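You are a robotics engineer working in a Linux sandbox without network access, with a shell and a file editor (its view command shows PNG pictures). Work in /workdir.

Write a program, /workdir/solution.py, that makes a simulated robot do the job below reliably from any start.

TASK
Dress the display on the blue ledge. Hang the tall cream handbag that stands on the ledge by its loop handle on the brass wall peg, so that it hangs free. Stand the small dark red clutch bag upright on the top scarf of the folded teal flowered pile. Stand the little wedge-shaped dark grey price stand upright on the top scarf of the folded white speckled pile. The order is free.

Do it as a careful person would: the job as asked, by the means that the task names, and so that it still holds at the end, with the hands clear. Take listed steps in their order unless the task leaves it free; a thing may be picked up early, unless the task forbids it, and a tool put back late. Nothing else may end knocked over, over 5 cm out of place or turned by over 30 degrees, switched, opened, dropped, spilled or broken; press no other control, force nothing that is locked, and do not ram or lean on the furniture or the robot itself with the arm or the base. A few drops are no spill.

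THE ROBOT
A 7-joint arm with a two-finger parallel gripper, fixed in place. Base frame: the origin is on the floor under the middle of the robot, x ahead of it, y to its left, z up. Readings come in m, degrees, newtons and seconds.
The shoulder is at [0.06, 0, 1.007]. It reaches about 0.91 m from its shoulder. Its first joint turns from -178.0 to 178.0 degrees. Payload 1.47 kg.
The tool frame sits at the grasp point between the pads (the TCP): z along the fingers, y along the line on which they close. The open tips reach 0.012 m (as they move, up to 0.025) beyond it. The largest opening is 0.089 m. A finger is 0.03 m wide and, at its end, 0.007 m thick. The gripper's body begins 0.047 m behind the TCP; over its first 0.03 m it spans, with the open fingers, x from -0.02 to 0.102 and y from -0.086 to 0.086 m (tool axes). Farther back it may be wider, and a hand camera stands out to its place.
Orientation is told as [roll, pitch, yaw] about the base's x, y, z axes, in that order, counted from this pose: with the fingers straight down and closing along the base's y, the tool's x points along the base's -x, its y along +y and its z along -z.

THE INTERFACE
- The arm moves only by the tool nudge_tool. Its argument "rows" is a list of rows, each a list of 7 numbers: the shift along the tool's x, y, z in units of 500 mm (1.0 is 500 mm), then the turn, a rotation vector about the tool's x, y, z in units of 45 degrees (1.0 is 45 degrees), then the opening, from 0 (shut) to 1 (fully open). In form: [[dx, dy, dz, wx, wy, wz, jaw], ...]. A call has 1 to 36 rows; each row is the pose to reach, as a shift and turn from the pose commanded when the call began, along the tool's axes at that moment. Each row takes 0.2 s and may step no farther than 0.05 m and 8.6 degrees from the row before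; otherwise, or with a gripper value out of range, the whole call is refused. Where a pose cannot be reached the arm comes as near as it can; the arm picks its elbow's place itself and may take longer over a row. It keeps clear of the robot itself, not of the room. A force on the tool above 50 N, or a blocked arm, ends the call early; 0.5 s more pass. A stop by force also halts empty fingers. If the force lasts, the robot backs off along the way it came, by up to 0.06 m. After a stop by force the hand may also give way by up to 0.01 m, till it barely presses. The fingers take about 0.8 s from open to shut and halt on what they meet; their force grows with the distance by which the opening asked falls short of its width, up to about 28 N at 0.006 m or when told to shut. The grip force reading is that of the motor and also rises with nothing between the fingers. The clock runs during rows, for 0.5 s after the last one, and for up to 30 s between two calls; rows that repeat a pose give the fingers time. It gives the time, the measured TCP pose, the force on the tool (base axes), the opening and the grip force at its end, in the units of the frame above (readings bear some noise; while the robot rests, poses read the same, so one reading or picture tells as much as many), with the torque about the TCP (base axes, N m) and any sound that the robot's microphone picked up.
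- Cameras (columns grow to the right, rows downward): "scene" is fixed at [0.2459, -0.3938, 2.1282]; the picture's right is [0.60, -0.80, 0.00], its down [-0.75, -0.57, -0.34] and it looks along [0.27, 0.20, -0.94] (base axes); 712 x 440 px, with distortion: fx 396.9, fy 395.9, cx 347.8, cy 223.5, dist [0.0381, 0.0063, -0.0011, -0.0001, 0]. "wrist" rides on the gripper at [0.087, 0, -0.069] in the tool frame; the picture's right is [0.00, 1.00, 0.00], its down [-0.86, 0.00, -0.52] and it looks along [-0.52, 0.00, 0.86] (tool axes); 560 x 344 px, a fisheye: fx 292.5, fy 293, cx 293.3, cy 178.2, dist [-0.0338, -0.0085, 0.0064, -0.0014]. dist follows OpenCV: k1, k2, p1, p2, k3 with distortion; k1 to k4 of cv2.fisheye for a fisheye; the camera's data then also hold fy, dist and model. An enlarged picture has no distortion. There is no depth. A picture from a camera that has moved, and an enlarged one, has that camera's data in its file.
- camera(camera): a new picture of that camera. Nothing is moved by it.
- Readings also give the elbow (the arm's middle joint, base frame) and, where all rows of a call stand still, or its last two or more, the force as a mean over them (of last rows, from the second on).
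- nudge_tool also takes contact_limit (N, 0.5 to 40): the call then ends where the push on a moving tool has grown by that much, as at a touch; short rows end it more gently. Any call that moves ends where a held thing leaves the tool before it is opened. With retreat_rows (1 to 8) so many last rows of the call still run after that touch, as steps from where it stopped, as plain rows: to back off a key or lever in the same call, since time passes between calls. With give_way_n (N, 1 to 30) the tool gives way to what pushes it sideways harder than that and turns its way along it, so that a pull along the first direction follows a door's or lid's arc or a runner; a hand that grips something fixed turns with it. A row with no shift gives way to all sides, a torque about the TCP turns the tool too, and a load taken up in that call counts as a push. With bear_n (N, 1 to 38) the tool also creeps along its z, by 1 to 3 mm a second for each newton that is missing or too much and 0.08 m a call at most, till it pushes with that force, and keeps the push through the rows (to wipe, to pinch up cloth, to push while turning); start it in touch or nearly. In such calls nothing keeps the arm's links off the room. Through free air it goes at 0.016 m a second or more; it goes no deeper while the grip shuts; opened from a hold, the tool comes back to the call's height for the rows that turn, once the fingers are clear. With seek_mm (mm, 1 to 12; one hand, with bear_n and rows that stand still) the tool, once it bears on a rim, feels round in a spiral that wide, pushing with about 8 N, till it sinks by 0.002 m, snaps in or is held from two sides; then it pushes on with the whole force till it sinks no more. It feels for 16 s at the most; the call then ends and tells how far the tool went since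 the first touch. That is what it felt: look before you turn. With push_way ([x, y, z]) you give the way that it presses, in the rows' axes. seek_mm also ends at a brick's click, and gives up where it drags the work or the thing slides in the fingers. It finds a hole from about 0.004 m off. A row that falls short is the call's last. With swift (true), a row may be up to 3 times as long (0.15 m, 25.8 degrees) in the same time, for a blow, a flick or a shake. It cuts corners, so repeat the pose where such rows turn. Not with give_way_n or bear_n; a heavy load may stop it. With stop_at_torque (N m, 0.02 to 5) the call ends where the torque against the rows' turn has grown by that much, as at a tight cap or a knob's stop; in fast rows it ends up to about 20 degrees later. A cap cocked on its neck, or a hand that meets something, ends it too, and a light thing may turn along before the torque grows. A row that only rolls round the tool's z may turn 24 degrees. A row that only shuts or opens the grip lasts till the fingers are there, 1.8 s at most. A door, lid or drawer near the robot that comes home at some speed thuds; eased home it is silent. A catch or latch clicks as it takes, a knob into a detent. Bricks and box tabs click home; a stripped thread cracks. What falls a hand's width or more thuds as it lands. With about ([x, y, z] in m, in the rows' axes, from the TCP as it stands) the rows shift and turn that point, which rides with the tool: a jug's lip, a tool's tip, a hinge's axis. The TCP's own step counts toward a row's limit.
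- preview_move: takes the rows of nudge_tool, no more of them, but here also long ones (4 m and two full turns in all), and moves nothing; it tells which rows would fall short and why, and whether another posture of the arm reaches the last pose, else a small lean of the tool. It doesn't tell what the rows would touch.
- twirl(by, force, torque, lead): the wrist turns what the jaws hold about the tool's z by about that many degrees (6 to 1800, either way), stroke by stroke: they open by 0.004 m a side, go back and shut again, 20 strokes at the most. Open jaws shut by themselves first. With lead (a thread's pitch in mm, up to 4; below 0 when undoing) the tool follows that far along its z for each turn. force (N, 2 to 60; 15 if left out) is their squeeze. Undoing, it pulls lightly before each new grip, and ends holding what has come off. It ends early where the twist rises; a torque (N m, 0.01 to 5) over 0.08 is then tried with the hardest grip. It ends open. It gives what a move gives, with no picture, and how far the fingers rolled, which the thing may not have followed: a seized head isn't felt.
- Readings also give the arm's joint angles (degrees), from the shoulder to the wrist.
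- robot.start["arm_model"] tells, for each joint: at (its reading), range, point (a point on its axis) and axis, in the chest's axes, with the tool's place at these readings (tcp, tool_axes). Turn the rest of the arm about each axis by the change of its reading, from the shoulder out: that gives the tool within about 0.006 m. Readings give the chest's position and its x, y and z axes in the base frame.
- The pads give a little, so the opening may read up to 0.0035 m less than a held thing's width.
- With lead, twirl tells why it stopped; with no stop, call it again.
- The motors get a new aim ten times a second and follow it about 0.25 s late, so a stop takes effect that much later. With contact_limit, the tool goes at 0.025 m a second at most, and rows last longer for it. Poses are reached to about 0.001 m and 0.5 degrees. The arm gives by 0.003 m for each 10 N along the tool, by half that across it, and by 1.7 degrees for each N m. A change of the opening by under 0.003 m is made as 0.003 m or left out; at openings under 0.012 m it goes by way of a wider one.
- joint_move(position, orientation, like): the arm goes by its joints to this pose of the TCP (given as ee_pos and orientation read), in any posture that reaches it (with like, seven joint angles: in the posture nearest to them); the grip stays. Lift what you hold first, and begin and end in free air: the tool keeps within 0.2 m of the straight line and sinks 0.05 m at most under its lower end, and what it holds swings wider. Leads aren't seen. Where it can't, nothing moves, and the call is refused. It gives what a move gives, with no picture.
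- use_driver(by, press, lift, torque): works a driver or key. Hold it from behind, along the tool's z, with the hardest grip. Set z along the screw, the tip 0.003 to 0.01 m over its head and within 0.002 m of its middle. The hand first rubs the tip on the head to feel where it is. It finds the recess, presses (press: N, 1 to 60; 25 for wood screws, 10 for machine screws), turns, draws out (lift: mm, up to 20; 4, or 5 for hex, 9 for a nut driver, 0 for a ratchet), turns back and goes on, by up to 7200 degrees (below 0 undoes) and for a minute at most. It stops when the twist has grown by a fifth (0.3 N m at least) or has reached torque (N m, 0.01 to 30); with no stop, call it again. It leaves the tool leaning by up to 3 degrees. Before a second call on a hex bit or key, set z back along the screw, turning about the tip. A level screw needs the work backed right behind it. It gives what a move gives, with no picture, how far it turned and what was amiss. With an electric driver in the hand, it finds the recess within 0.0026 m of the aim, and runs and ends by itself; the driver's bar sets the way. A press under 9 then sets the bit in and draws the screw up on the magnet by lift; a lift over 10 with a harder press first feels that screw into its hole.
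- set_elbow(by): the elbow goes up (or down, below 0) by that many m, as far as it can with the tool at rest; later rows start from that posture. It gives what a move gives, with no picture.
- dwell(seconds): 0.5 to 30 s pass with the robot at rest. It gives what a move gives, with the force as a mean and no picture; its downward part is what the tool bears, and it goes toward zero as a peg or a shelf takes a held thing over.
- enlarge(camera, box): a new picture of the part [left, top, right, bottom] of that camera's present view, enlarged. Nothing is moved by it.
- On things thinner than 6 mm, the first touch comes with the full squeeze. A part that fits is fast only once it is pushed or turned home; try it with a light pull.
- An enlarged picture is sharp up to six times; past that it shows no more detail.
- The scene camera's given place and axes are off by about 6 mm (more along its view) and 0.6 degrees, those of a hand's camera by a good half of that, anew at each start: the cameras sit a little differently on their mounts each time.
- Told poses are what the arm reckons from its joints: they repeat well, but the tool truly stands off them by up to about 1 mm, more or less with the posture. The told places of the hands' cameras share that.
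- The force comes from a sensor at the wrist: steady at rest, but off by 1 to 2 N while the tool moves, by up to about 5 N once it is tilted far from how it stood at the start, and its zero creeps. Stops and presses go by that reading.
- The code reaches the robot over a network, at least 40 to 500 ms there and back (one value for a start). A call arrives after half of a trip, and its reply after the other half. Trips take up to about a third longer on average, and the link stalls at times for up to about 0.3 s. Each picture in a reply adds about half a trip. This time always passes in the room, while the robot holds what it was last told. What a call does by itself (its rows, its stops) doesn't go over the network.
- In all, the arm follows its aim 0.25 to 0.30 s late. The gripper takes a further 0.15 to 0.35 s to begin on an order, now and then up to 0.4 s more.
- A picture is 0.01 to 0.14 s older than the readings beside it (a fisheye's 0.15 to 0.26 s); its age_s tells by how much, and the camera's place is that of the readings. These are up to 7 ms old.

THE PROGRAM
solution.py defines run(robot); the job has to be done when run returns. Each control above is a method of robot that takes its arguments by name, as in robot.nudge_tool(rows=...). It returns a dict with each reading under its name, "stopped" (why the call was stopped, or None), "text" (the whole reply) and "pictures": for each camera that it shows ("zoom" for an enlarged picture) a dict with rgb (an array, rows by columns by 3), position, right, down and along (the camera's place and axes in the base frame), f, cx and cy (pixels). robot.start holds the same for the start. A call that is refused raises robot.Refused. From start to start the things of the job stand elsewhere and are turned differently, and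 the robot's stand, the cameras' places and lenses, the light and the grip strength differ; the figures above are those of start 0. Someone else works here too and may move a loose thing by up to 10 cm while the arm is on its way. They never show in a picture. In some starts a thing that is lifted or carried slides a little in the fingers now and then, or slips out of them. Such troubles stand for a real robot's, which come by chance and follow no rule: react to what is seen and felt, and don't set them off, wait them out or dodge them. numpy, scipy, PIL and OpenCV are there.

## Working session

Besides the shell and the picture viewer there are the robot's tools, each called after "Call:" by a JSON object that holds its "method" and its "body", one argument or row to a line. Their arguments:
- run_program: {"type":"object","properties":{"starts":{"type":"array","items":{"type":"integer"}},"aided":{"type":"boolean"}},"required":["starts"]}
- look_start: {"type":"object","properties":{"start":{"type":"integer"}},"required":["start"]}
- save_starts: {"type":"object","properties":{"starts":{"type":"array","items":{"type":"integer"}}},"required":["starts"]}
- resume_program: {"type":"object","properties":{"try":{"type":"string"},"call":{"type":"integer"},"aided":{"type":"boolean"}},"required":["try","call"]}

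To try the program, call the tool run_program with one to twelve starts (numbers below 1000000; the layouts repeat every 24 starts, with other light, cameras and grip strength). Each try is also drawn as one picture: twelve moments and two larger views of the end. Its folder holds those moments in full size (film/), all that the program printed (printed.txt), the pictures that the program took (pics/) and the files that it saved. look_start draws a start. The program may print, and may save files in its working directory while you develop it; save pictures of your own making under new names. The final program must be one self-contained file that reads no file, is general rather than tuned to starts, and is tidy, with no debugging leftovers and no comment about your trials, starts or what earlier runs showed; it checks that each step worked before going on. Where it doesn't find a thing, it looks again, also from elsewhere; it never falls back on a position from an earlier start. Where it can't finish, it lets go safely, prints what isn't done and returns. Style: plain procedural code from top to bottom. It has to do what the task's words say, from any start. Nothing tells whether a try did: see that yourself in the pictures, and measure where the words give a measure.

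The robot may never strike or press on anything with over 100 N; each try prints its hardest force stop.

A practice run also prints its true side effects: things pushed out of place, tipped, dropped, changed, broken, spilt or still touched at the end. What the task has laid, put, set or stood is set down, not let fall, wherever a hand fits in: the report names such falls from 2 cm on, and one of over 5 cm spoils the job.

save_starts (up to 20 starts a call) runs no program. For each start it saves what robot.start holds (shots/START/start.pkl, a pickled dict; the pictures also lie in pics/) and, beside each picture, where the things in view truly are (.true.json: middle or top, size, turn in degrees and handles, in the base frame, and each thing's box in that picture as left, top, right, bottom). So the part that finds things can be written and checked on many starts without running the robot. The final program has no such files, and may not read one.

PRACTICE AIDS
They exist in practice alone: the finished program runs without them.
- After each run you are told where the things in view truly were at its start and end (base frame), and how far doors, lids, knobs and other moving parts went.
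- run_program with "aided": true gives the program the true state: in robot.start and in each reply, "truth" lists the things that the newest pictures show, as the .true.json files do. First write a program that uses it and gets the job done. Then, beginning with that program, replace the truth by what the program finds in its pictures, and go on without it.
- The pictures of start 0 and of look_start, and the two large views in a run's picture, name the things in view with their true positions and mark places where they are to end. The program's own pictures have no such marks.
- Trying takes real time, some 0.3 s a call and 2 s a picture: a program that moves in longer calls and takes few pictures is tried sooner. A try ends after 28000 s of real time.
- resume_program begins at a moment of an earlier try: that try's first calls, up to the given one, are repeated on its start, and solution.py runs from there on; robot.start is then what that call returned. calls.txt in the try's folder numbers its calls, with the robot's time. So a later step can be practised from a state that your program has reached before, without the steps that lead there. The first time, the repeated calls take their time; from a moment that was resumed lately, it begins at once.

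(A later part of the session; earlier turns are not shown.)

```bash
cd /workdir && cat src/d_see.py
```

```text
# ---------------------------------------------------------------- seeing

def surface(rings):
    """The edges of the closed surface through rings of points: middle, vector and the normals of the two faces."""
    rings = np.array(rings, float)
    rings = np.concatenate([rings[:1] * 0 + rings[0].mean(0), rings, rings[:1] * 0 + rings[-1].mean(0)])
    beside = np.roll(rings, -1, 1)
    normals = unit(np.cross(beside[1:] - rings[:-1], rings[1:] - beside[:-1]))
    edges = np.concatenate([np.stack(group, 2).reshape(-1, 4, 3) for group in (
        (rings[1:-1], beside[1:-1], normals[:-1], normals[1:]),
        (rings[1:-2], rings[2:-1], normals[1:-1], np.roll(normals[1:-1], 1, 1)))])
    longest = np.ptp(rings.reshape(-1, 3), axis=0).max() / 9
    pieces = []
    for a, b, first, second in edges:
        count = int(np.ceil(np.linalg.norm(b - a) / longest))
        pieces += [(a + (b - a) * (k + 0.5) / count, (b - a) / count, first, second) for k in range(count)]
    return np.array(pieces)


def stack(levels):
    """Level rings with cut corners, from rows of (z, half length, half width, corner cut)."""
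    return [[(sx * (a - cx * cut), sy * (b - cy * cut), z) for sx, sy, cx, cy in (
        (1, 1, 0, 1), (1, 1, 1, 0), (-1, 1, 1, 0), (-1, 1, 0, 1), (-1, -1, 0, 1), (-1, -1, 1, 0), (1, -1, 1, 0), (1, -1, 0, 1))]
        for z, a, b, cut in levels]


def slab(a, b, height):
    return [[(a, b, z), (-a, b, z), (-a, -b, z), (a, -b, z)] for z in (0, height)]


def rod(start, end, radius):
    start, end = np.array(start, float), np.array(end, float)
    side = unit(np.cross(end - start, (0.3, 1, 0.2)))
    ring = spin(unit(end - start), np.arange(10) * np.pi / 5) @ side * radius
    return [start + ring, end + ring]


def strap():
    """Cross sections along the handbag's handle, which is half an ellipse."""
    rings = []
    for angle in np.linspace(0, np.pi, 11):
        cos, sin = np.cos(angle), np.sin(angle)
        middle = np.array([0.0312 * cos, 0, 0.272 + (HANDLE_TOP - HANDLE_STRAP / 2 - 0.272) * sin])
        out = unit(np.array([cos / 0.0312, 0, sin / 0.077])) * HANDLE_STRAP / 2
        rings.append([middle + a * out + (0, b, 0) for a, b in ((1, 0.002), (-1, 0.002), (-1, -0.002), (1, -0.002))])
    return rings


def finger(side):
    """Cross sections along the end of an open finger, in the tool frame."""
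    sections = [(-0.022, 0.015, 0.053), (0.001, 0.015, 0.053), (0.009, 0.015, 0.0515), (0.012, 0.0125, 0.0515)]
    return [[(x, side * y, z) for x, y in ((a, b), (-a, b), (-a, 0.0445), (a, 0.0445))[::side]] for z, a, b in sections]


PARTS = {
    "handbag": [stack([(0, 0.091, 0.034, 0.012), (0.04, 0.096, 0.038, 0.014), (0.12, 0.093, 0.035, 0.013),
                       (0.2, 0.081, 0.025, 0.01), (0.269, 0.06, 0.012, 0.005)]), strap()],
    "clutch": [stack([(0, 0.084, 0.031, 0.01), (0.02, 0.086, 0.033, 0.01), (0.06, 0.077, 0.026, 0.009), (0.1, 0.054, 0.01, 0.004)])],
    "stand": [[[(x, 0.0297, 0), (x, 0, 0.032), (x, -0.0297, 0)] for x in (-0.033, 0.033)]],
    "teal": [slab(0.086, 0.066, 0.04)],
    "white": [slab(0.065, 0.055, 0.02)],
    "dark scarf": [slab(0.075, 0.075, 0.008)],
    "rack": [np.add(stack([(0.087, 0.053, 0.019, 0.001), (0.23, 0.052, 0.017, 0.001), (0.258, 0.051, 0.006, 0.001)]), (-0.087, 0, 0)),
             rod((0, 0, 0), (0, 0, 0.008), 0.036)],
    "peg": [rod((0, 0, 0), (PEG_LENGTH, 0, 0), PEG_RADIUS)],
    "fingers": [finger(1), finger(-1)],
}
OUTLINE = {name: np.concatenate([surface(part) for part in parts]) for name, parts in PARTS.items()}
CORE = {name: OUTLINE[name][::len(OUTLINE[name]) // 24, 0] * 0.65 + 0.35 * np.mean(parts[0], (0, 1))
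        for name, parts in PARTS.items()}
SLOPES = np.array([[(x, side * 0.0297 * (1 - up), 0.032 * up) for x in np.linspace(-0.027, 0.027, 5) for up in np.linspace(0.14, 0.86, 4)]
                   for side in (1, -1)])
SLOPE_NORMALS = unit(np.array([(0, 0.032, 0.0297), (0, -0.032, 0.0297)]))


def project(view, points):
    """Column and row of base points in a picture."""
    x, y, z = np.moveaxis((points - view["position"]) @ view["axes"].T, -1, 0)
    k = view.get("dist", np.zeros(5))
    if view.get("model") == "fisheye":
        radius = np.hypot(x, y) + 1e-9
        angle = np.arctan2(radius, z)
        square = np.minimum(angle, 1.3) ** 2
        scale = angle / radius * (1 + square * (k[0] + square * (k[1] + square * (k[2] + square * k[3]))))
    else:
        z = np.maximum(z, 1e-3)
        square = np.minimum((x * x + y * y) / (z * z), 2)
        scale = (1 + square * (k[0] + square * (k[1] + square * k[4]))) / z
    return x * scale * view["f"] + view["cx"], y * scale * view.get("fy", view["f"]) + view["cy"]


def sample(view, image, points):
    """The values of an image at base points; zero outside it."""
    shape = points.shape[:-1]
    count = int(np.prod(shape))
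    columns, rows = [np.resize(np.float32(v).ravel(), (count // 1000 + 1, 1000)) for v in project(view, points)]
    values = cv2.remap(image, columns, rows, cv2.INTER_LINEAR)
    return values.reshape(-1, *image.shape[2:])[:count].reshape(*shape, *image.shape[2:])


def above(values, level, softness):
    return 0.5 + 0.5 * np.tanh((values - level) / softness)


def colour_maps(rgb):
    """For each thing: how much each pixel looks like it, and a map that steps up by about 1 across its outline.

    Colours count against the furniture's blue in the same picture, which takes out the light and the cast."""
    log = np.log(cv2.GaussianBlur(np.float32(rgb), (0, 0), 0.7) + 10)
    colour = np.dstack([log[..., 0] - log[..., 2], log[..., 1] - (log[..., 0] + log[..., 2]) / 2, log.mean(2)])
    blue = colour[::3, ::3].reshape(-1, 3)
    blue = blue[blue[:, 2] > 3.6]
    blue = blue[blue[:, 0] < np.median(blue[:, 0])]
    warm, green, light = np.moveaxis(colour - np.float32([*np.median(blue[:, :2], 0), np.percentile(blue[:, 2], 80)]), 2, 0)
    slopes = np.gradient(cv2.GaussianBlur(colour, (0, 0), 1.2), axis=(0, 1))
    smooth = above(0.07, np.linalg.norm(np.dstack(slopes), axis=2), 0.035)
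    plain = above(0.13, np.abs(green - 0.04), 0.04)
    other = np.maximum(above(warm, 0.3, 0.1), above(np.abs(green), 0.11, 0.04))
    cream = above(warm, 0.33, 0.1) * above(0.9, warm, 0.1) * plain * above(light, -1.0, 0.2)
    red = above(0.3 * warm - green, 0.22, 0.1) * above(-0.05, green, 0.05) * above(0, light, 0.2)
    brass = above(warm, 0.45, 0.15) * above(green, 0.04, 0.05)
    fiery = above(warm, 0.8, 0.2)
    grey = above(warm, 0.11, 0.05) * above(0.75, warm, 0.1) * plain
    white = above(warm, 0.22, 0.08) * plain * above(light, 0.05, 0.15)
    dark = grey * above(-0.15, light, 0.2)
    teal = np.minimum(cv2.GaussianBlur(above(green, 0.12, 0.04), (0, 0), 6) * 4, 1)
    flowered = cv2.morphologyEx(above(np.abs(green - 0.02), 0.11, 0.04), cv2.MORPH_CLOSE, np.ones((9, 9), np.uint8))
    maps = {"handbag": (cream, cream), "clutch": (red, red), "peg": (brass, brass), "rack": (fiery, fiery),
            "stand": (grey * smooth * above(light, -1.05, 0.15) * above(0.5, light, 0.2), 3 * warm, 4 * green, 2 * light),
            "facets": (grey * above(0.5, light, 0.2), warm, 1.5 * green, light),
            "teal": (teal, flowered), "white": (white, white), "dark scarf": (dark, np.maximum(dark, other)),
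            "fingers": (plain, -1.5 * light), "ledge": (1 - other, 3 * light - 3 * warm)}
    return {name: np.dstack(layers).astype(np.float32) for name, layers in maps.items()}


def contrast(inner, outer):
    """The step between two readings of a colour map. With several layers, a difference of any kind counts."""
    steps = inner[..., 1:] - outer[..., 1:]
    return steps[..., 0] if steps.shape[-1] == 1 else np.linalg.norm(steps, axis=-1)


def mount(view):
    """Put a wrist picture's camera where it truly sits on the hand."""
    axes, fault = view["tool"][1], state["camera fault"]
    view["position"] = view["told"][0] + axes @ fault[:3]
    view["axes"] = view["told"][1] @ Rotation.from_rotvec(axes @ fault[3:]).as_matrix().T


def make_view(picture, reading):
    """A picture with its colour maps, and with what the robot itself hides marked as unseen."""
    view = dict(picture, position=np.array(picture["position"]), tool=tool_frame(reading),
                axes=np.array([picture["right"], picture["down"], picture["along"]]))
    view["told"] = view["position"], view["axes"]
    view["on hand"] = np.linalg.norm(view["position"] - view["tool"][0]) < 0.15
    if view["on hand"]:
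        mount(view)
    view["maps"] = colour_maps(picture["rgb"])
    seen = np.uint8(cv2.blur(picture["rgb"].max(2), (9, 9)) > 9)
    seen[:2], seen[-2:], seen[:, :2], seen[:, -2:] = 0, 0, 0, 0
    balls = tool_balls(reading["opening"])
    centres = ball_centres(np.array([reading["joint angles"]]) * DEG, balls)[0]
    for centre, radius in zip(centres, np.r_[ARM_BALLS[:, 4], balls[:, 3]] + (0.005 if view["on hand"] else 0.015)):
        way = centre - view["position"]
        if way @ view["axes"][2] > radius:
            rim = centre + spin(unit(way), np.arange(12) * np.pi / 6) @ unit(np.cross(way, view["axes"][0])) * radius
            cv2.fillConvexPoly(seen, np.int32(np.clip(project(view, rim), -3000, 3000)).T.copy(), 0)
    view["seen"] = np.float32(seen)
    return view


def silhouette(name, poses, view, creases=False):
    """Points on a thing's outline as a camera sees it: their pose's number, place, way outward, length and pixel size."""
    middle, vector, first, second = OUTLINE[name].transpose(1, 0, 2)
    axes = thing_axes(poses)
    eye = ((view["position"] - poses[:, :3])[:, None] @ axes)[:, 0]
    facing = [eye @ normal.T > (middle * normal).sum(1) for normal in (first, second)]
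    which, edge = np.nonzero(facing[0] | facing[1] if creases else facing[0] != facing[1])
    sight = middle[edge] - eye[which]
    distance = np.linalg.norm(sight, axis=1)
    out = np.cross(vector[edge], sight)
    length = np.linalg.norm(out, axis=1) / distance ** 2 * view["f"]
    out = unit(out) * np.sign((out * (first + second)[edge]).sum(1, keepdims=True))
    points, out = np.einsum("nij,knj->kni", axes[which], np.stack([middle[edge], out]))
    return which, points + poses[which, :3], out, length, distance / view["f"]


def match(name, poses, view, gap):
    """For poses of a thing: how well its outline and colour fit a picture (up to 1), and the share of it in sight.

    The picture is read at the given distance to either side of the outline."""
    if name == "stand" and on_dark_scarf(poses[:, :3]).mean() > 0.5:
        return match_facets(poses, view, gap)
    image = view["maps"][name]
    which, points, out, length, pixel = silhouette(name, poses, view)
    out = out * np.maximum(gap, 2 * pixel)[:, None]
    probes = np.stack([points - out, points + out])
    inner, outer = sample(view, image, probes)
    seen = length * sample(view, view["seen"], probes).min(0)
    step = np.tanh(1.5 * contrast(inner, outer))
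    total, shown, fit = [np.bincount(which, values, len(poses)) for values in (length, seen, seen * step)]
    core = CORE[name] @ thing_axes(poses).transpose(0, 2, 1) + poses[:, None, :3]
    visible = sample(view, view["seen"], core) + 1e-3
    colour = (sample(view, image, core)[..., 0] * visible).sum(1) / visible.sum(1)
    return fit / (shown + 1e-9) * (0.15 + 0.85 * colour), shown / (total + 1e-9)


def on_dark_scarf(places):
    scarf = state["things"].get("dark scarf", np.zeros(6))
    return np.abs(to_local(scarf, places)[..., :2]).max(-1) < 0.08


def match_facets(poses, view, gap):
    """Like match, for the price stand against its own colour: there it shows only by its straight edges and even slopes."""
    image, axes = view["maps"]["facets"], thing_axes(poses)
    which, points, out, length, pixel = silhouette("stand", poses, view, True)
    along, size = unit(np.cross(out, points - view["position"])), np.maximum(0.8 * gap, 1.5 * pixel)[:, None]
    probes = np.array([[points + size * (a * out + b * along) for b in (1, -1)] for a in (1, -1)])
    values, seen = sample(view, image, probes)[..., 1:], length * sample(view, view["seen"], probes).min((0, 1))
    across, beside = [np.linalg.norm(np.diff(values, axis=axis), axis=-1).min((0, 1)) for axis in (0, 1)]
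    step = np.maximum(across - beside, 0) / (across + beside + 0.04)
    total, shown, fit = [np.bincount(which, weights, len(poses)) for weights in (length, seen, seen * step)]
    slopes = np.einsum("nij,fkj->nfki", axes, SLOPES) + poses[:, None, None, :3]
    values = sample(view, image, slopes)
    even = values[..., 0] / (1 + ((values - np.median(values, 2, keepdims=True))[..., 1:] ** 2).sum(3) / 0.15 ** 2)
    facing = (unit(view["position"] - slopes) * np.einsum("nij,fj->nfi", axes, SLOPE_NORMALS)[:, :, None]).sum(3)
    weights = np.maximum(facing, 0) * sample(view, view["seen"], slopes)
    return 1.9 * fit / (shown + 1e-9) * (even * weights).sum((1, 2)) / (weights.sum((1, 2)) + 0.1), shown / (total + 1e-9)


def match_all(name, poses, views, gap):
    fits, shares = np.transpose([match(name, poses, view, gap) for view in views], (1, 0, 2))
    return (fits * shares).sum(0) / (shares.sum(0) + 0.25)


def climb(score, start, spread, generations=10):
    """The best parameters near a start, by drawing trials and narrowing in on the best ones."""
    elite = np.array([start], float)
    spread = np.array(spread, float)
    for _ in range(generations):
        trials = np.vstack([elite[:1], elite.mean(0) + spread * state["dice"].standard_normal((48, len(spread)))])
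        scores = score(trials)
        elite = trials[np.argsort(-scores)[:8]]
        spread = 0.4 * spread + 0.65 * elite.std(0)
    return elite[0], scores.max()


def refine(name, pose, views, free, gaps=(0.006, 0.003)):
    """Fit a thing's pose to pictures, coarse to fine. free gives each parameter's play per metre of the gap."""
    for gap in gaps:
        pose, score = climb(lambda poses: match_all(name, poses, views, gap), pose, np.multiply(free, 1.3 * gap), 7)
    return pose, score


def edge_offsets(name, pose, view, reach):
    """How a thing's edges in a picture lie off its outline, looked for up to reach pixels away.

    Gives the offsets in pixels, their weights, and their rates of change with the pose and with the camera's fault."""
    _, points, out, length, pixel = silhouette(name, pose[None], view)
    shifts = np.arange(-reach - 1, reach + 1.1, 0.5)
    probes = points + np.multiply.outer(shifts, out * pixel[:, None])
    values = sample(view, view["maps"][name], probes)
    shifts, steps = shifts[1:-1], contrast(values[:-2], values[2:])
    peaks = np.maximum(steps - 0.6 * steps.max(0), 0) + 1e-9
    offsets = shifts @ peaks / peaks.sum(0)
    weights = np.sqrt(length) * np.clip(4 * steps.max(0) - 0.25, 0, 1) / (1 + (2 * offsets / reach) ** 4)
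    if name != "fingers":
        weights *= sample(view, view["seen"], probes).min(0)
    moves = np.array([to_base(pose + 1e-5 * change, to_local(pose, points)) - points for change in np.eye(6)]) / 1e-5
    by_camera = -np.c_[out @ view["tool"][1], np.cross(points - view["position"], out) @ view["tool"][1]]
    return offsets, weights, (moves * out).sum(2).T / pixel[:, None], by_camera / pixel[:, None]


def adjust(poses, views, free, calibrate=False):
    """Move things' poses till their outlines lie on the edges in wrist pictures; free tells which parameters may move.

    To calibrate, the camera's fault is fitted along with them, and the open fingers count as a known thing."""
    poses = dict(poses)
    for reach in (7, 5, 4, 3, 3, 3):
        play = np.r_[np.repeat([0.003, 0.006], 3) * calibrate, np.ravel([free[name] for name in poses]) * 0.01]
        normal, pull = np.eye(len(play)), np.zeros(len(play))
        pull[:6] = -state["camera fault"] / (play[:6] + 1e-9) * calibrate
        for view in views:
            fingers = np.r_[view["tool"][0], Rotation.from_matrix(view["tool"][1]).as_euler("ZYX")]
            for k, (name, pose) in enumerate(list(poses.items()) + [("fingers", fingers)] * calibrate):
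                offsets, weights, by_pose, by_camera = edge_offsets(name, pose, view, reach)
                rates = np.zeros((len(offsets), len(play) + 6))
                rates[:, :6], rates[:, 6 * k + 6:6 * k + 12] = by_camera, by_pose
                rates = rates[:, :-6] * play
                normal += 0.1 * (rates.T * weights) @ rates
                pull += 0.1 * (rates.T * weights) @ offsets
        change = (np.linalg.solve(normal, pull) * play).reshape(-1, 6)
        state["camera fault"] = state["camera fault"] + change[0]
        poses = {name: pose + step for (name, pose), step in zip(poses.items(), change[1:])}
        for view in views:
            mount(view)
    return poses


def ledge_lines():
    """Rows of a point on one of the ledge's borders, the way into its top, and whether the top ends there in the open."""
    lines = [((0, y, 0), (1, 0, 0), 1) for y in np.linspace(-0.72, 0.2, 32)]
    lines += [((x, -0.738, 0), (0, 1, 0), 1) for x in np.linspace(0.02, 0.4, 20)]
    lines += [((0.423, y, 0), (-1, 0, 0), 0) for y in np.linspace(-0.7, 0.2, 16)]
    lines += [((x, 0.235, 0), (0, -1, 0), 0) for x in np.linspace(0.08, 0.4, 12)]
    return [np.array(column, float) for column in zip(*lines)]


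def match_ledge(poses, views, gap):
    """How well poses of the ledge fit: its top is blue, and lighter than what lies beyond its borders."""
    points, inward, _ = ledge_lines()
    top = np.stack(np.meshgrid((0.27, 0.38), np.linspace(-0.7, 0.2, 8), 0), -1).reshape(-1, 3)
    local = np.vstack([points + gap * inward, points - gap * inward, top])
    places = local @ thing_axes(poses).transpose(0, 2, 1) + poses[:, None, :3]
    score = 0
    for view in views:
        values, seen = sample(view, view["maps"]["ledge"], places), sample(view, view["seen"], places)
        inner, outer, rest = np.split(values, [len(points), 2 * len(points)], 1)
        both = np.minimum(*np.split(seen[:, :2 * len(points)], 2, 1))
        score += (np.tanh(np.abs(inner[..., 1] - outer[..., 1]) * 1.5) * inner[..., 0] * both).mean(1) + 0.3 * rest[..., 0].mean(1)
    return score / len(views)


def find_ledge(views, near=None):
    """The ledge's pose, searched for all round the front of the robot or near an earlier fit."""
    starts = [near]
    if near is None:
        yaw, ahead, aside = np.stack(np.meshgrid(np.arange(-100, 101, 4) * DEG, np.arange(0.28, 0.62, 0.025),
                                                 np.arange(-0.25, 0.45, 0.04)), 0).reshape(3, -1)
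        poses = np.zeros((len(yaw), 6))
        poses[:, 0], poses[:, 1] = ahead * np.cos(yaw) - aside * np.sin(yaw), ahead * np.sin(yaw) + aside * np.cos(yaw)
        poses[:, 2], poses[:, 3] = LEDGE_HEIGHT, yaw
        scores = np.concatenate([match_ledge(part, views, 0.025) for part in np.array_split(poses, 10)])
        starts = distinct(poses, scores, 8, 0.06)
    fits = []
    for pose in starts:
        for gap in (0.016, 0.008):
            pose, score = climb(lambda poses: match_ledge(poses, views, gap), pose, np.array([1, 1.5, 0, 2, 0, 0]) * gap, 7)
        fits.append((pose, score))
    return max(fits, key=lambda fit: fit[1])


def distinct(poses, scores, count, apart):
    """The best poses that differ from each other."""
    poses, best = poses[np.argsort(-scores)], []
    while len(poses) and len(best) < count:
        best.append(poses[0])
        offset = poses - poses[0]
        poses = poses[np.maximum(np.linalg.norm(offset[:, :3], axis=1), 0.05 * np.abs(offset[:, 3:]).max(1)) > apart]
    return best


def stances(name, roll):
    """Poses of a thing resting over the origin, rolled by some degrees and turned every way."""
    corners, poses = np.concatenate(PARTS[name][0]), []
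    for yaw in np.arange(0, 360 if roll else 180, 15):
        pose = DEG * np.array([0, 0, 0, yaw, 0, roll])
        points = to_base(pose, corners)
        poses.append(pose - [*points[:, :2].mean(0), points[:, 2].min(), 0, 0, 0])
    return np.array(poses)


def search(name, views, places, turns, free):
    """The best fit of a thing, and how good it is, among poses over the origin (turns) shifted to some places."""
    middle = to_base(turns[0], np.mean(PARTS[name][0], (0, 1)))
    probes = places[:, None] + middle + 0.007 * np.r_[np.eye(3), -np.eye(3)]
    seen = [sample(view, view["seen"], probes) for view in views]
    colour = sum(s * sample(view, view["maps"][name], probes)[..., 0] for s, view in zip(seen, views)) / (sum(seen) + 0.3)
    places = places[np.argsort(-colour.mean(1))[:700 if name == "stand" else 220]]
    poses = (np.c_[places, np.zeros((len(places), 3))][:, None] + turns).reshape(-1, 6)
    scores = np.concatenate([match_all(name, part, views, 0.007) for part in np.array_split(poses, len(poses) // 500 + 1)])
    return max([refine(name, pose, views, free) for pose in distinct(poses, scores, 6, 0.02)], key=lambda fit: fit[1])


def tag_shown(pose, views):
    """How far pictures speak for the clutch bag's price tag hanging where a pose has it, less what speaks against it."""
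    patch = np.stack(np.meshgrid((0.02, 0.027, 0.034), -0.032, (0.04, 0.05, 0.06)), -1).reshape(-1, 3)
    points, total = to_base(pose, [patch * [1, 0.8, 1], patch * [-1, 1, 1]]), 0
    for view in views:
        facing = unit(to_local(pose, view["position"]) - patch[4]) @ [0, -0.98, 0.2]
        plain, tag = sample(view, view["maps"]["clutch"], points)[..., 0].mean(1)
        total += max(facing - 0.15, 0) * sample(view, view["seen"], points).min() * plain * (0.6 * plain - tag)
    return total
```

```bash
cd /workdir && cat src/e_job.py; cat src/x_log.py; cat tplan.py; cat summ.py
```

```text
# ---------------------------------------------------------------- finding the things

# Hand poses for pictures, in the ledge's frame: (x, y, z, heading, lean in degrees).
SURVEY = [(0.0, -0.44, 0.4, -30, 42), (0.0, -0.38, 0.43, 32, 48), (-0.02, -0.22, 0.42, 30, 85), (0.03, -0.2, 0.42, -5, 48),
          (0.03, 0.0, 0.5, 10, 68), (-0.04, -0.06, 0.46, 15, 46)]
STANDING = (1, 1, 0, 12, 0, 0)
FALLEN = (1, 1, 0.7, 5, 1, 4)
FALLEN_ROLLS = {"handbag": (20, 35, 55, 90), "clutch": (98,)}
FREE = {"rack": (1, 1, 0, 0, 0, 0), "peg": (1, 1, 1, 0, 0, 0)}
TALL = ("handbag", "clutch", "rack")
GOOD_FIT = {"handbag": 0.22, "clutch": 0.28, "stand": 0.45, "teal": 0.17, "white": 0.3, "dark scarf": 0.2, "rack": 0.13, "peg": 0.25}
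CAMERA_PLACE = np.array([0.087, 0, -0.069])
CAMERA_ALONG = np.array([-0.52, 0, 0.86])


def look():
    return make_view(state["robot"].camera(camera="wrist")["pictures"]["wrist"], state["now"])


def play(name, pose):
    """Which parameters of a thing's pose are free, and by how much."""
    return FREE.get(name, STANDING if upright(pose) else FALLEN)


def grid(pose, xs, ys, zs):
    return to_base(pose, np.stack(np.meshgrid(xs, ys, zs), -1).reshape(-1, 3))


def resting_places(name):
    """Where a thing's foot may be: on the ledge, on a scarf or under the peg."""
    things = state["things"]
    if name == "peg":
        return grid(things["ledge"], [0.425 - PEG_LENGTH], np.arange(-0.24, 0.22, 0.006), np.arange(0.3, 0.55, 0.006))
    places = grid(things["ledge"], np.arange(0.01, 0.42, 0.012), np.arange(-0.73, 0.22, 0.012), [0])
    if name not in SUPPORT:
        return places
    for scarf in [scarf for scarf in PILE_HEIGHT if scarf in things]:
        inside = (np.abs(to_local(things[scarf], places)[:, :2]) < BOXES[scarf][0][1:4:2]).all(1)
        places[inside, 2] += PILE_HEIGHT[scarf]
    if name == "handbag" and "peg" in things:
        places = np.vstack([places, grid(things["peg"], np.arange(0, 0.14, 0.01), [0], [HANGING])])
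    return places


def past(views, name):
    """The views with the parts left out that the tall things, other than the named one, take up."""
    result = []
    for view in views:
        seen = view["seen"].copy()
        for other in [other for other in TALL if other != name and other in state["things"]]:
            for part in PARTS[other]:
                corners = to_base(state["things"][other], np.concatenate(part))
                corners = corners[unit(corners - view["position"]) @ view["axes"][2] > 0.1]
                if len(corners) > 2:
                    cv2.fillConvexPoly(seen, cv2.convexHull(np.int32(np.column_stack(project(view, corners)))), 0)
        result.append(dict(view, seen=seen))
    return result


def find(name, views):
    """A thing's pose in some pictures, upright or fallen toward its -y, or None."""
    places = resting_places(name)
    if name == "stand":
        return find_stand(views, places)
    if name not in TALL:
        views = past(views, name)
    turns = state["things"]["ledge"][None] * [0, 0, 0, 1, 0, 0] if name in FREE else stances(name, 0)
    pose, fit = search(name, views, places, turns, FREE.get(name, STANDING))
    for roll in FALLEN_ROLLS.get(name, ()) if fit < 2 * GOOD_FIT[name] else ():
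        other, other_fit = search(name, views, places, stances(name, roll), FALLEN)
        if other_fit > fit + 0.05 and not upright(other):
            pose, fit = other, other_fit
    if fit > GOOD_FIT[name] and (name != "peg" or sum(fit_at(name, pose, view)[0] > 0.15 for view in views) > 1):
        return pose
    return None


def find_stand(views, places):
    """The price stand can fade into the ledge and has the dark scarf's colour, so a weak fit is checked from close by."""
    turns, on_scarf = stances("stand", 0), on_dark_scarf(places)
    pose, fit = search("stand", past(views, "stand"), places[~on_scarf], turns, STANDING)
    if fit > 0.57 and not on_dark_scarf(pose[:3]):
        return pose
    spots = [(pose, 0.6)] if fit > 0.35 else []
    if on_scarf.any():
        spots.append((state["things"]["dark scarf"], 0.53))
    for spot, needed in spots:
        close = look_closely(spot)
        if close:
            views += close
            near = places[np.argsort(np.linalg.norm(places - spot[:3], axis=1))[:250]]
            pose, fit = search("stand", past(close, "stand"), near, turns, STANDING)
            if fit > needed:
                return pose
    return None


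def look_closely(pose):
    """Up to three pictures of a place from close by."""
    views, way_out = [], np.arctan2(pose[1], pose[0])
    go_home(FULL_OPENING)
    for turn, lean, height in ((-35, 35, 0.11), (0, 20, 0.11), (35, 35, 0.11), (20, 45, 0.15), (-20, 45, 0.15), (0, 40, 0.2)):
        if len(views) < 3 and go(np.array([*pose[:2], pose[2] + height, way_out + turn * DEG, lean * DEG, 0]), FULL_OPENING):
            views.append(look())
    return views


def fit_at(name, pose, view):
    """How well a picture shows a thing within a few mm of a pose, and the share of it in sight."""
    fits, shares = match(name, pose + state["dice"].uniform(-0.005, 0.005, (60, 6)) * play(name, pose), view, 0.004)
    return fits.max(), np.median(shares)


def still_there(name):
    """Whether a thing stands where it was found, by a new picture. A doubt that a survey has since laid is not raised again."""
    pose = state["things"][name]
    fit, share = fit_at(name, pose, look())
    if fit > 1.1 * GOOD_FIT[name] or share < 0.25 or any(np.abs(doubt - pose[:3]).max() < 0.01 for doubt in state["doubts"]):
        return True
    state["doubts"].append(pose[:3])
    return False


def survey():
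    """Look the ledge over from several sides and bring the things' poses up to date. Returns the names not seen."""
    things, views = state["things"], []
    for x, y, z, heading, lean in SURVEY:
        hand = np.r_[to_base(things["ledge"], [x, y, z]), things["ledge"][3] + heading * DEG, lean * DEG, 0]
        if go(hand + state["dice"].uniform(-0.015, 0.015, 6) * [1, 1, 0.5, 4, 4, 0], FULL_OPENING):
            views.append(look())
    first = "peg" not in things
    if first:
        views += state["start views"]
        things["ledge"] = find_ledge(views, things["ledge"])[0]
    covered = [SUPPORT[name] for name in SUPPORT if name in things and over_support(name)]
    fixed = covered + [name for name in FREE if name in things]
    names = [name for name in ("rack", "peg", "teal", "white", "handbag", "clutch", "dark scarf", "stand") if name not in fixed]
    found = {}
    for name in names:
        pose = find(name, views)
        if pose is not None:
            things[name] = found[name] = pose
    if "clutch" in found and upright(found["clutch"]):
        found["clutch"] = max((found["clutch"], found["clutch"] + [0, 0, 0, np.pi, 0, 0]),
                              key=lambda pose: tag_shown(pose, past(views, "clutch")))
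    sharp = {name: pose for name, pose in found.items() if name in TALL or not on_dark_scarf(pose[:3])}
    things.update(adjust(sharp, views, {name: play(name, pose) for name, pose in sharp.items()}, first))
    return [name for name in names if name not in found]


def over_support(name):
    things = state["things"]
    return SUPPORT[name] in things and np.linalg.norm(things[name][:2] - things[SUPPORT[name]][:2]) < 0.13


def in_place(name):
    """Whether a thing was last seen upright at its goal."""
    things = state["things"]
    if name not in things or SUPPORT[name] not in things or not upright(things[name]):
        return False
    x, y, z = to_local(things[SUPPORT[name]], things[name][:3])
    if name == "handbag":
        return x > -0.005 and abs(y) < 0.03 and abs(z - HANGING) < 0.02
    return abs(x) < 0.032 and abs(y) < 0.028 and abs(z - PILE_HEIGHT[SUPPORT[name]]) < 0.008


# ---------------------------------------------------------------- handling

def go(hand, opening):
    """Bring the empty hand to a pose through free air. Tells whether it got there."""
    way = route(joints_now(), hand_now(), hand, tool_balls(opening), state["things"])
    return bool(way) and travel(way[0], opening)


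def go_home(opening):
    """Back to the home pose with the elbow up. Where the elbow has wandered, the last part goes by the joints."""
    (home, postures), balls = state["home"], tool_balls(opening)
    for _ in range(5):
        if np.abs(joints_now() - postures[0]).max() < 4 * DEG:
            return
        for share in (1, 0.7, 0.4):
            way = route(joints_now(), hand_now(), home + (share - 1) * (home - hand_now()), balls, state["things"])
            if way and room_left(line(way[1], postures[0], 12)[0], balls, state["things"]).min() > (0 if share == 1 else 0.25):
                if travel(way[0], opening) and take_posture(home, postures[0]):
                    return
                break
        edge_out(opening)


def edge_out(opening):
    """A short guarded step that gains room and leads toward the home pose."""
    paths = line(hand_now(), hand_now() + state["dice"].uniform(-0.04, 0.04, (200, 6)) * [1, 1, 1, 4, 3, 0], 5)
    costs = judge(joints_now(), paths, tool_balls(opening), state["things"], True)[0]
    costs += 3 * np.linalg.norm(paths[:, -1, :3] - state["home"][0][:3], axis=1)
    travel(paths[np.argmin(costs)], opening, 0.4, contact_limit=4)


def holding():
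    return state["now"]["opening"] > 0.003


def approach(name, path, opening):
    """Run along a path to a thing, with a look at it from the last place that has it in view. Tells whether all is well."""
    pose, axes = state["things"][name], hand_axes(path)
    sight = to_base(pose, [0, 0, 0.7 * BOXES[name][-1][5]]) - path[:, :3] - axes @ CAMERA_PLACE
    last = max(np.flatnonzero((unit(sight) * (axes @ CAMERA_ALONG)).sum(1) > np.cos(24 * DEG)), default=len(path) - 1)
    return travel(path[:last + 1], opening) and still_there(name) and travel(path[last:], opening)


def pick_up(name, way):
    """Go to a thing, make sure that it has not been moved meanwhile and grip it. Returns the load, or None."""
    pose, opening, choice = state["things"][name], APPROACH_OPENING[name], way["choice"]
    grasp = grasp_pose(pose, pose[3] + choice[0], choice)
    if not approach(name, way["path"], opening):
        return None
    if travel([grasp], opening, contact_limit=5) and (name == "handbag" or still_there(name)):
        if HELD_OPENING[name][0] < set_jaws(0)["opening"] < HELD_OPENING[name][1]:
            return name, held_pose(name, pose, choice[0]), grasp
        set_jaws(opening)
    travel(way["path"][-1:], opening, 0.4)
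    return None


def carry(load, hand):
    """Bring a load to a hand pose. Tells whether it got there, still held."""
    for _ in range(6):
        way = carry_route(joints_now(), hand_now(), hand, load)
        if way and travel(way[0], 0, 0.45):
            return holding()
        set_jaws(0)
        if not holding():
            return False
    return False


def lower(depth):
    """Lower a load till something bears it. Tells whether that happened."""
    target = shifted(hand_now(), up=-depth)
    while not travel([target], 0, 0.3, contact_limit=3.5) and holding():
        if "left the tool" not in (state["now"]["stopped"] or ""):
            return True
    return False


def thread(before, over):
    """Pass the handle's loop over the peg and lower it onto it, trying to either side if it meets the tip."""
    for aside in (0, 0.008, -0.008):
        offset = np.r_[thing_axes(state["things"]["peg"])[:, 1] * aside, 0, 0, 0]
        travel([before + offset], 0, 0.3)
        if holding() and travel([over + offset], 0, contact_limit=3):
            if lower(THREAD_DROP):
                return True
            if holding():
                travel([over + offset], 0, 0.3)
        if not holding():
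            return False
        travel([before + offset], 0, 0.3)
    return False


def load_pose(load):
    """Where a load is now, if it has stayed put in the fingers."""
    _, pose, grasp = load
    hand = hand_now()
    turn = hand_axes(hand) @ hand_axes(grasp).T
    return np.r_[hand[:3] + turn @ (pose[:3] - grasp[:3]), Rotation.from_matrix(turn @ thing_axes(pose)).as_euler("ZYX")]


def let_go(load):
    """Open the fingers as far as needed and draw the hand back."""
    name = load[0]
    state["things"][name] = load_pose(load)
    opening = min(state["now"]["opening"] + 0.028, FULL_OPENING)
    if not holding():  # it slipped out and lies somewhere below
        state["things"][name][2], opening = LEDGE_HEIGHT, 0
    set_jaws(opening)
    travel([shifted(hand_now(), *RETREAT[name])], opening, 0.4)


def make_move(way):
    """Take a thing to a planned place; if that fails, it is put back where it stood."""
    name = way["name"]
    load = pick_up(name, way)
    if load is None:
        return
    poses = set_down_poses(name, way["goal"], way["choice"])
    lifted = shifted(load[2], up=LIFT)
    travel([lifted], 0, 0.3)
    there = holding() and carry(load, poses[0])
    if there:
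        there = still_there("peg") and thread(*poses[:2]) if on_peg(name, way["goal"]) else lower(LIFT + 0.012)
    if not there and holding():
        carry(load, lifted)
        lower(0.15)
    let_go(load)


def make_shift(way):
    """Raise a fallen bag about the edge of its base, or press on the price stand and tow it; then let go."""
    name, hands, opening = way["name"], way["hands"], way["opening"]
    if not approach(name, way["path"], opening):
        return
    travel(hands[:1], opening, contact_limit=5)
    if np.linalg.norm(hand_now()[:3] - hands[0, :3]) < 0.008:
        if name == "stand":
            travel(hands[1:], opening, 0.25, bear_n=5, push_way=(-hand_axes(hands[0])[2]).tolist())
            state["things"][name] = goal_pose(name, way["goal"])
        elif set_jaws(0) and holding():
            travel(hands[1:], 0, 0.35)
            lower(0.03)
            state["things"][name] = goal_pose(name, way["goal"])
        set_jaws(opening)
    travel([shifted(hand_now(), 0, 0.006), shifted(hand_now(), -0.06, 0.006)], opening, 0.25)


def run(robot):
    start = robot.start
    state.clear()
    state.update({"robot": robot, "now": start, "dice": np.random.default_rng(0), "camera fault": np.zeros(6),
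                  "doubts": [], "dead ends": 0})
    learn_arm(start)
    views = [make_view(start["pictures"][camera], start) for camera in ("wrist", "scene")]
    state["start views"] = views[:1]
    state["things"] = {"robot": np.zeros(6), "ledge": find_ledge(views)[0]}
    home, postures = state["home"] = home_pose()
    go_home(FULL_OPENING)

    todo, idle = list(SUPPORT), 0
    for rounds_left in range(14, -1, -1):
        unseen = survey()
        todo = [name for name in SUPPORT if name in unseen or not in_place(name)]
        go_home(FULL_OPENING)
        if not todo or not rounds_left or idle == 3:
            break
        way = next_move([name for name in todo if not {name, SUPPORT[name]} & set(unseen)])
        idle = 0 if way else idle + 1
        if way and take_posture(home, postures[way["posture"]]):
            (make_shift if "hands" in way else make_move)(way)
            go_home(state["now"]["opening"])
    print("Not done: " + ", ".join(todo) if todo else "The display is dressed.")


import pickle as _pk, time as _tm
_F = open("log.txt", "w"); _T = {}; _V = []
def _log(*a): print("%6.1f" % state["now"]["clock"], *a, file=_F, flush=True)
def _p(p):
    L = state["things"]["ledge"]
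    return "None" if p is None else "(%.3f %.3f %.3f|%.0f %.0f %.0f)" % (*to_local(L, p[:3]), wrap(p[3] - L[3]) / DEG, p[4] / DEG, p[5] / DEG)
def _truth(r):
    t = r.get("truth") or []
    for a in (t["things"] if isinstance(t, dict) else t):
        k = {"handbag": "handbag", "clutch bag": "clutch", "price stand": "stand"}.get(a["name"])
        if a["name"] == "folded scarf": k = "fs%.3f/%.2f" % (a["size"][0], a["centre"][2])
        if k:
            v = (a["centre"], a["yaw"], a["tilt"])
            if k not in _T or np.abs(np.subtract(_T[k][0], v[0])).max() > 0.0025 or abs(_T[k][2] - v[2]) > 2 or abs(_T[k][1] - v[1]) > 3:
                if k in _T or k in SUPPORT: _log("      TRUE", k, np.round(to_local(state["things"]["ledge"], v[0]), 3).tolist(), round(wrap(v[1] * DEG - state["things"]["ledge"][3]) / DEG), v[2])
                _T[k] = v
_command = command
def command(control, **k):
    r = _command(control, **k)
    snd = [l for l in r["text"].split("\n") if "sound" in l or "hear" in l]
    if r["stopped"] or snd or state.get("verbose"):
        _log("   ", control[:5], _p(hand_now()), "F", r["ft_force"], "op", r["opening"], (r["stopped"] or "")[:60], *snd)
    _truth(r)
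    return r
def look():
    z = state["robot"].camera(camera="wrist"); _truth(z)
    _V.append({**state["now"], **z, "fault": state["camera fault"], "things": dict(state["things"])})
    return make_view(z["pictures"]["wrist"], state["now"])
def _wrap(f, show, verbose=None):
    g = globals()[f]
    def h(*a, **k):
        t0 = _tm.process_time()
        if verbose: state["verbose"] = True
        r = g(*a, **k)
        if verbose: state["verbose"] = False
        s = show(r, *a)
        if s: _log(f, s, "[%.0fs]" % (_tm.process_time() - t0) if _tm.process_time() - t0 > 3 else "")
        return r
    globals()[f] = h
_wrap("search", lambda r, n, v, *a: "%s %s %.2f" % (n, _p(r[0]), r[1]) if n in SUPPORT or r[1] < 1.3 * GOOD_FIT[n] else "")
_wrap("survey", lambda r: "unseen %s " % r + " ".join(n + _p(state["things"].get(n)) for n in [*SUPPORT, "peg"]))
_wrap("plan", lambda r, n, *a: "%s %s" % (n, r and _p(goal_pose(n, r["goal"])) + " posture %d turn %.0f lean %.0f up %.2f heading %.0f cost %.1f" % (r["posture"], *r["choice"][:2] / DEG, r["choice"][5], (r["goal"][3] - state["things"]["ledge"][3]) / DEG, r["cost"])))
_wrap("pick_up", lambda r, n, *a: "%s %s %s op %s" % (n, bool(r), _p(state["things"][n]), state["now"]["opening"]))
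_wrap("fit_at", lambda r, n, *a: "%s %.2f share %.2f" % (n, *r) if n != "peg" else "")
_wrap("tag_shown", lambda r, p, *a: "%s %.2f" % (_p(p), r))
_wrap("carry", lambda r, *a: "%s op %s" % (r, state["now"]["opening"]))
_wrap("thread", lambda r, *a: str(r))
_wrap("lower", lambda r, *a: str(r))
_wrap("edge_out", lambda r, *a: _p(hand_now()))
_wrap("route", lambda r, q, a, b, *c: "" if r else "NONE %s %s" % (_p(a), _p(b)))
_wrap("take_posture", lambda r, *a: "" if r else "FAILED")
_wrap("plan_shift", lambda r, n: "%s %s" % (n, r and "posture %d op %.3f %s -> %s thing %s cost %.1f" % (r["posture"], r["opening"], _p(r["hands"][0]), _p(r["hands"][-1]), _p(goal_pose(n, r["goal"])), r["cost"])))
_wrap("make_shift", lambda r, *a: "end", True)
_wrap("make_move", lambda r, *a: "end", True)
_run = run
def run(robot):
    try: _run(robot)
    finally:
        _pk.dump({"start": robot.start, "views": _V, "things": state["things"], "fault": state["camera fault"]}, open("views.pkl", "wb"))
from tlog import *
def setup(s):
    d,t=lib.load(s%24); T={k:np.r_[v,0,0] for k,v in lib.truth_of(t).items()}; state.clear(); learn_arm(d); state['now']=d
    state['dice']=np.random.default_rng(0)
    L=T['ledge']; T['peg']=np.r_[to_base(L,[0.257,0,0.408]),L[3:]]; T['rack']=np.r_[to_base(L,[0.26,-0.439,0]),L[3:]]; T['robot']=np.zeros(6)
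    T['dark scarf']=np.r_[to_base(L,[0.111,-0.28,0]),L[3:]-[9*DEG,0,0]]; T['teal'][:3]=to_base(T['teal'],[0.005,0.003,0])
    state['things']=T
    if s<24: return ''
    rng=np.random.default_rng(s); n=['stand','clutch','handbag'][(s//24)%3]
    for _ in range(1000):
        a=rng.uniform(0,2*np.pi); p=T[n]+np.r_[rng.uniform(0.04,0.1)*np.array([np.cos(a),np.sin(a)]),0,rng.uniform(-0.3,0.3),0,0]
        b=np.reshape(BOXES[n][0],(3,2)); pts=grid(p,np.linspace(*b[0],9),np.linspace(*b[1],5),[0.003]); l=to_local(L,pts)
        if l[:,0].min()<0.005 or l[:,0].max()>0.415 or l[:,1].max()>0.222: continue
        if any((np.abs(to_local(T[o],pts)[:,:2])<np.array(BOXES[o][0][1:4:2])+0.01).all(1).any() for o in('stand','clutch','handbag','rack','teal','dark scarf') if o!=n): continue
        T[n]=p; return n+P(p)
if __name__=='__main__':
  for s in map(int,sys.argv[1:]):
    m=setup(s); state['home']=home_pose(); todo=['stand','clutch','handbag']; out=[]
    t0=time.time()
    for _ in range(7):
        p=todo and next_move(todo)
        if not p: break
        n=p['name']; state['things'][n]=goal_pose(n,p['goal']); c=p['choice']
        if in_place(n): todo.remove(n)
        out.append('%s%s p%d %d/%d c%.1f'%(n[:2],'' if in_place(n) else ' ASIDE'+P(state['things'][n]),p['posture'],round(c[0]/DEG),round(c[1]/DEG),p['cost']))
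    print(s,'FAIL %s'%todo if todo else 'ok',m,'%.0fs'%(time.time()-t0),' | '.join(out),flush=True)
import sys,glob,re
for d in sorted(glob.glob('runs/%s_start*'%sys.argv[1]),key=lambda d:int(d.split('start')[1])):
    L=open(d+'/log.txt').read().split('\n'); out=[]
    for i,l in enumerate(L):
        w=l.split()
        if len(w)<2: continue
        if w[1]=='plan' and w[3]=='None': out.append('noplan-'+w[2][:2])
        elif w[1]=='pick_up': out.append('%s%s'%(w[2][:2].upper(),'' if w[3]=='True' else '-nopick'))
        elif w[1]=='fit_at': out.append('%s'%w[3][1:])
        elif 'left the tool' in l: out.append('SLIP@'+w[0])
        elif 'passed its limit' in l: out.append('FORCE@'+w[0])
        elif w[1] in('carry','thread') and w[2]=='False': out.append(w[1]+'-fail')
        elif w[1]=='route': out.append('noroute')
        elif w[1]=='take_posture': out.append('noposture')
        elif w[1]=='survey' and w[3]!='[]': out.append('unseen'+l[l.index('['):l.index(']')+1].replace("'",''))
    print(d[5:],L[-2].split()[0]+'s',open(d+'/printed.txt').read().strip()[-60:],'|',' '.join(out)[:420])
```

```bash
cd /workdir && cat t2.py; cat tlog.py; cat traise.py; ls runs | tail -30; ls -la v/carry.pkl
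```

```text
from tplan import *
import tlog,os
cfg={}
def route(q, a, b, balls, things, load=None):
    span = max(np.linalg.norm(b[:3] - a[:3]), 0.25 * np.abs(b[3:] - a[3:]).max())
    steps = int(np.clip(span / cfg['ds'], 12, 44)); orders=np.arange(1,cfg['n']+1)
    def bent(bends, count):
        return line(a, b, count) + np.sin(np.pi * np.outer(np.linspace(0, 1, count), orders)) @ bends
    def rate(paths):
        cost, clear, ends = judge(q, paths, balls, things, True)
        cost = cost + np.linalg.norm(np.diff(paths[..., :3], axis=1), axis=2).sum(1)
        foot = to_local(things["ledge"], paths[..., :3] + load[1][:3] - load[2][:3])
        cost = cost + cfg['h'] * foot[..., 2].mean(1) + cfg['x'] * np.maximum(0.06 - foot[..., 0], 0).mean(1)
        return cost, clear, ends
    spread = np.outer(orders ** -cfg['p'], [0.07, 0.07, 0.04, 0.5, 0, 0]) * np.clip(span / 0.3, 0.4, 1)
    elite = np.zeros((1, len(orders), 6))
    for generation in range(cfg['g']+8):
        if generation>=cfg['g']:
            cost, clear, ends = rate(bent(elite[:1], 3 * steps))
            if clear[0]: return bent(elite[:1], 3 * steps)[0], ends[0], cost[0]
        bends = np.concatenate([elite, elite.mean(0) + spread * state["dice"].standard_normal((cfg['pop'], len(orders), 6))])
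        elite = bends[np.argsort(rate(bent(bends, steps))[0])[:10]]
        spread = cfg['k'] * spread + (cfg['gain']-cfg['k']) * elite.std(0)
    return None
if not os.path.exists('v/carry.pkl'):
    cases=[]
    for s in (0,1,5,10,12,16,18,22,23):
        setup(s); state['home']=home_pose(); T=state['things']
        for n in ('stand','clutch'):
            w=None
            for _ in range(4): w=w or plan(n,goal_choices(n))
            if not w: continue
            c=w['choice']; g=grasp_pose(T[n],T[n][3]+c[0],c)
            q=follow(state['home'][1][w['posture']],np.vstack([w['path'],g])[None])[0][0,-1]
            cases.append((s,dict(T),q,shifted(g,up=LIFT),set_down_poses(n,w['goal'],c)[0],(n,held_pose(n,T[n],c[0]),g))); T[n]=goal_pose(n,w['goal'])
    pickle.dump(cases,open('v/carry.pkl','wb'))
cases=pickle.load(open('v/carry.pkl','rb')); tlog.route=route
for a in sys.argv[1:]:
    cfg.update(dict(ds=0.02,n=4,p=1.2,g=6,pop=80,k=0.4,gain=1.0,h=6,x=25)); cfg.update(eval('dict(%s)'%a)); R={'stand':[],'clutch':[]}; t0=time.time()
    for s,T,q,a0,b,load in cases:
        setup(s); state['things']=T
        for rep in range(5):
            r=carry_route(q,a0,b,load)
            if r:
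                f=to_local(T['ledge'],r[0][:,:3]+load[1][:3]-load[2][:3]); R[load[0]].append((f[:,0].min(),f[:,2].max(),f[:,2].mean(),r[2]))
    print(a,*['%s %d/%d %s'%(n,len(v),5*sum(c[5][0]==n for c in cases),np.mean(v,0)) for n,v in R.items()],'%.1fs'%((time.time()-t0)/len(cases)/3),flush=True)
import sys,time,pickle,glob
import lib
exec(''.join(open('src/'+f).read() for f in ('a_model.py','b_plan.py','c_move.py','d_see.py','e_job.py')))
np.set_printoptions(precision=3,suppress=True,linewidth=170)
def load(run):
    D=pickle.load(open(f'runs/{run}/views.pkl','rb')); state.clear(); learn_arm(D['start']); state['now']=D['start']
    state['dice']=np.random.default_rng(0); state['camera fault']=D['fault']; state['things']=dict(D['things'])
    return D
def view(r): return make_view(r['pictures']['wrist'],r)
def truth(r):
    t=r['truth']; t=t['things'] if isinstance(t,dict) else t; o={}
    for a in t:
        k={"handbag": "handbag", "clutch bag": "clutch", "price stand": "stand"}.get(a["name"])
        if k: o[k]=np.array([*a['centre'][:2],a['foot_top_z'][0],a['yaw']*DEG,0,0])
    return o
def draw(im,view,name,pose,col=(0,255,0),k=1):
    mid,vec,a,b=OUTLINE[name].transpose(1,0,2); eye=to_local(pose,view['position'])
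    m=(((eye-mid)*a).sum(1)>0)!=(((eye-mid)*b).sum(1)>0)
    for p,q in zip(mid[m]-vec[m]/2,mid[m]+vec[m]/2):
        u=(np.transpose(project(view,to_base(pose,[p,q])))+0.5)*k-0.5
        if np.abs(u).max()<5000: cv2.line(im,tuple(np.int32(u[0]*16)),tuple(np.int32(u[1]*16)),col,1,cv2.LINE_AA,4)
def P(p):
    L = state["things"]["ledge"]
    return "None" if p is None else "(%.3f %.3f %.3f|%.0f %.0f %.0f)" % (*to_local(L, p[:3]), wrap(p[3] - L[3]) / DEG, p[4] / DEG, p[5] / DEG)
def gray(a): return cv2.cvtColor(np.uint8(255*np.clip(a,0,1)),cv2.COLOR_GRAY2BGR)
def crop(im,v,p,h,k=1):
    u,w=[int(a*k)+h for a in project(v,np.array(p))]; im=cv2.copyMakeBorder(im,h,h,h,h,0); u=np.clip(u,h,im.shape[1]-h); w=np.clip(w,h,im.shape[0]-h)
    return im[w-h:w+h,u-h:u+h]
def why(q,hands,balls,things):
    track,miss=follow(q,hands[None]); Q=track[0]; out=[]
    for n,p in things.items():
        full=BOXES[n]
        for bi,b in enumerate(full):
            BOXES[n]=[b]; lim=state['arm']['limits']; state['arm']['limits']=np.array([[-99,99]]*7)
            r=room_left(Q,balls,{n:p})
            if r.min()<0.5:
                k=r.argmin(); ra=room_left(Q[k:k+1],balls[:0],{n:p})[0]
                j=np.argmin([room_left(Q[k:k+1],balls[j:j+1],{n:p})[0] for j in range(len(balls))])
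                out.append('%s%d %.2f@%d %s'%(n,bi,r.min(),k,'arm' if ra<=r.min()+1e-6 else 'ball%d'%j))
            state['arm']['limits']=lim
        BOXES[n]=full
    return out,'miss %.4f'%miss.max(),np.round(Q[-1]/DEG).astype(int).tolist()
def diag(name,n=4):
    h,Q=home_pose(); things=state['things']; pose=things[name]; ch=grasp_choices(name); others=without(things,name)
    G=np.array([grasp_pose(name,pose,*c[:3]) for c in ch]); B=np.array([shifted(g,-c[3],c[4]) for g,c in zip(G,ch)])
    q=follow(Q[0],line(h,B,16))[0][:,-1]; balls=tool_balls(APPROACH_OPENING[name])
    cost,clear,qe=judge(q,line(B,G,5),balls,others)
    for i in np.argsort(cost)[:n]:
        print(' pick',np.round(ch[i,:2]/DEG),ch[i,2],ch[i,4],'%.2f'%cost[i],*why(q[i],line(B[i],G[i],5)[0],balls,others))
    i=np.argmin(cost)
    for goal in goal_choices(name):
        p=set_down_poses(name,goal,*ch[i,1:3]); qg=follow(qe[i],line(G[i],p[0],16))[0][0,-1]
        print(' goal',*why(qg,np.concatenate([line(p[k],p[k+1],4)[0] for k in range(3)]),tool_balls(min(GRIP_WIDTH[name]+0.03,FULL_OPENING)),others))
from tplan import *
def fallen(s):
    setup(s%24); state['home']=home_pose(); T=state['things']; L=T['ledge']
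    for n in ('stand','clutch'): T[n]=goal_pose(n,goal_choices(n)[0])
    rng=np.random.default_rng(s); p0=T['handbag'].copy(); p1=np.r_[to_base(L,[0.24,0,0]),L[3]+66*DEG,0,0]
    p1[3]=p0[3]+wrap(p1[3]-p0[3],np.pi)
    for _ in range(1000):
        u=min(1,rng.uniform(0,1.6)); p=p0+(p1-p0)*u+rng.standard_normal(6)*[0.03,0.03,0,0.3,0,0]; p[3]+=np.pi*rng.integers(2)
        e=to_base(p,[0,-0.034,0]); best=None
        for roll in range(0,92,1):
            q=p.copy(); q[5]=roll*DEG; q[:3]=e-thing_axes(q)@[0,-0.034,0]+[0,0,0.004*(roll/91)]
            pts=to_base(q,np.concatenate([np.concatenate(x) for x in PARTS['handbag']]))
            if distances(pts+[0,0,0.012],without(T,'handbag')).min()<0: break
            best=q
        if best is not None and best[5]>18*DEG and to_local(L,to_base(best,[0,0,0.13]))[0]>0.02: T['handbag']=best; return
if __name__=='__main__':
  for s in map(int,sys.argv[1:]):
    fallen(s); 
    t0=time.time(); w=plan_shift('handbag'); p=state['things']['handbag']
    print(s,P(p),'crown',to_local(state['things']['ledge'],to_base(p,[0,0,0.355])).round(2),'FAIL' if not w else 'p%d op %.3f c%.1f %s -> %s bag %s %s'%(w['posture'],w['opening'],w['cost'],P(w['hands'][0])[-12:],P(w['hands'][-1])[-12:],P(goal_pose('handbag',w['goal'])),frees(w,['handbag'],all)),'%.0fs'%(time.time()-t0),flush=True)
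015_start78
016_start79
016_start80
016_start81
016_start82
016_start83
016_start84
016_start85
016_start86
017_start85
018_start85
019_start80
020_start87
020_start88
020_start89
020_start90
020_start91
020_start92
020_start93
020_start94
020_start95
020_start96
021_start92
022_start92
023_start89
024_start93
025_start96
026_start88
027_start91
028_start91
-rw-r--r-- 1 agent agent 16017 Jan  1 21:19 v/carry.pkl
```

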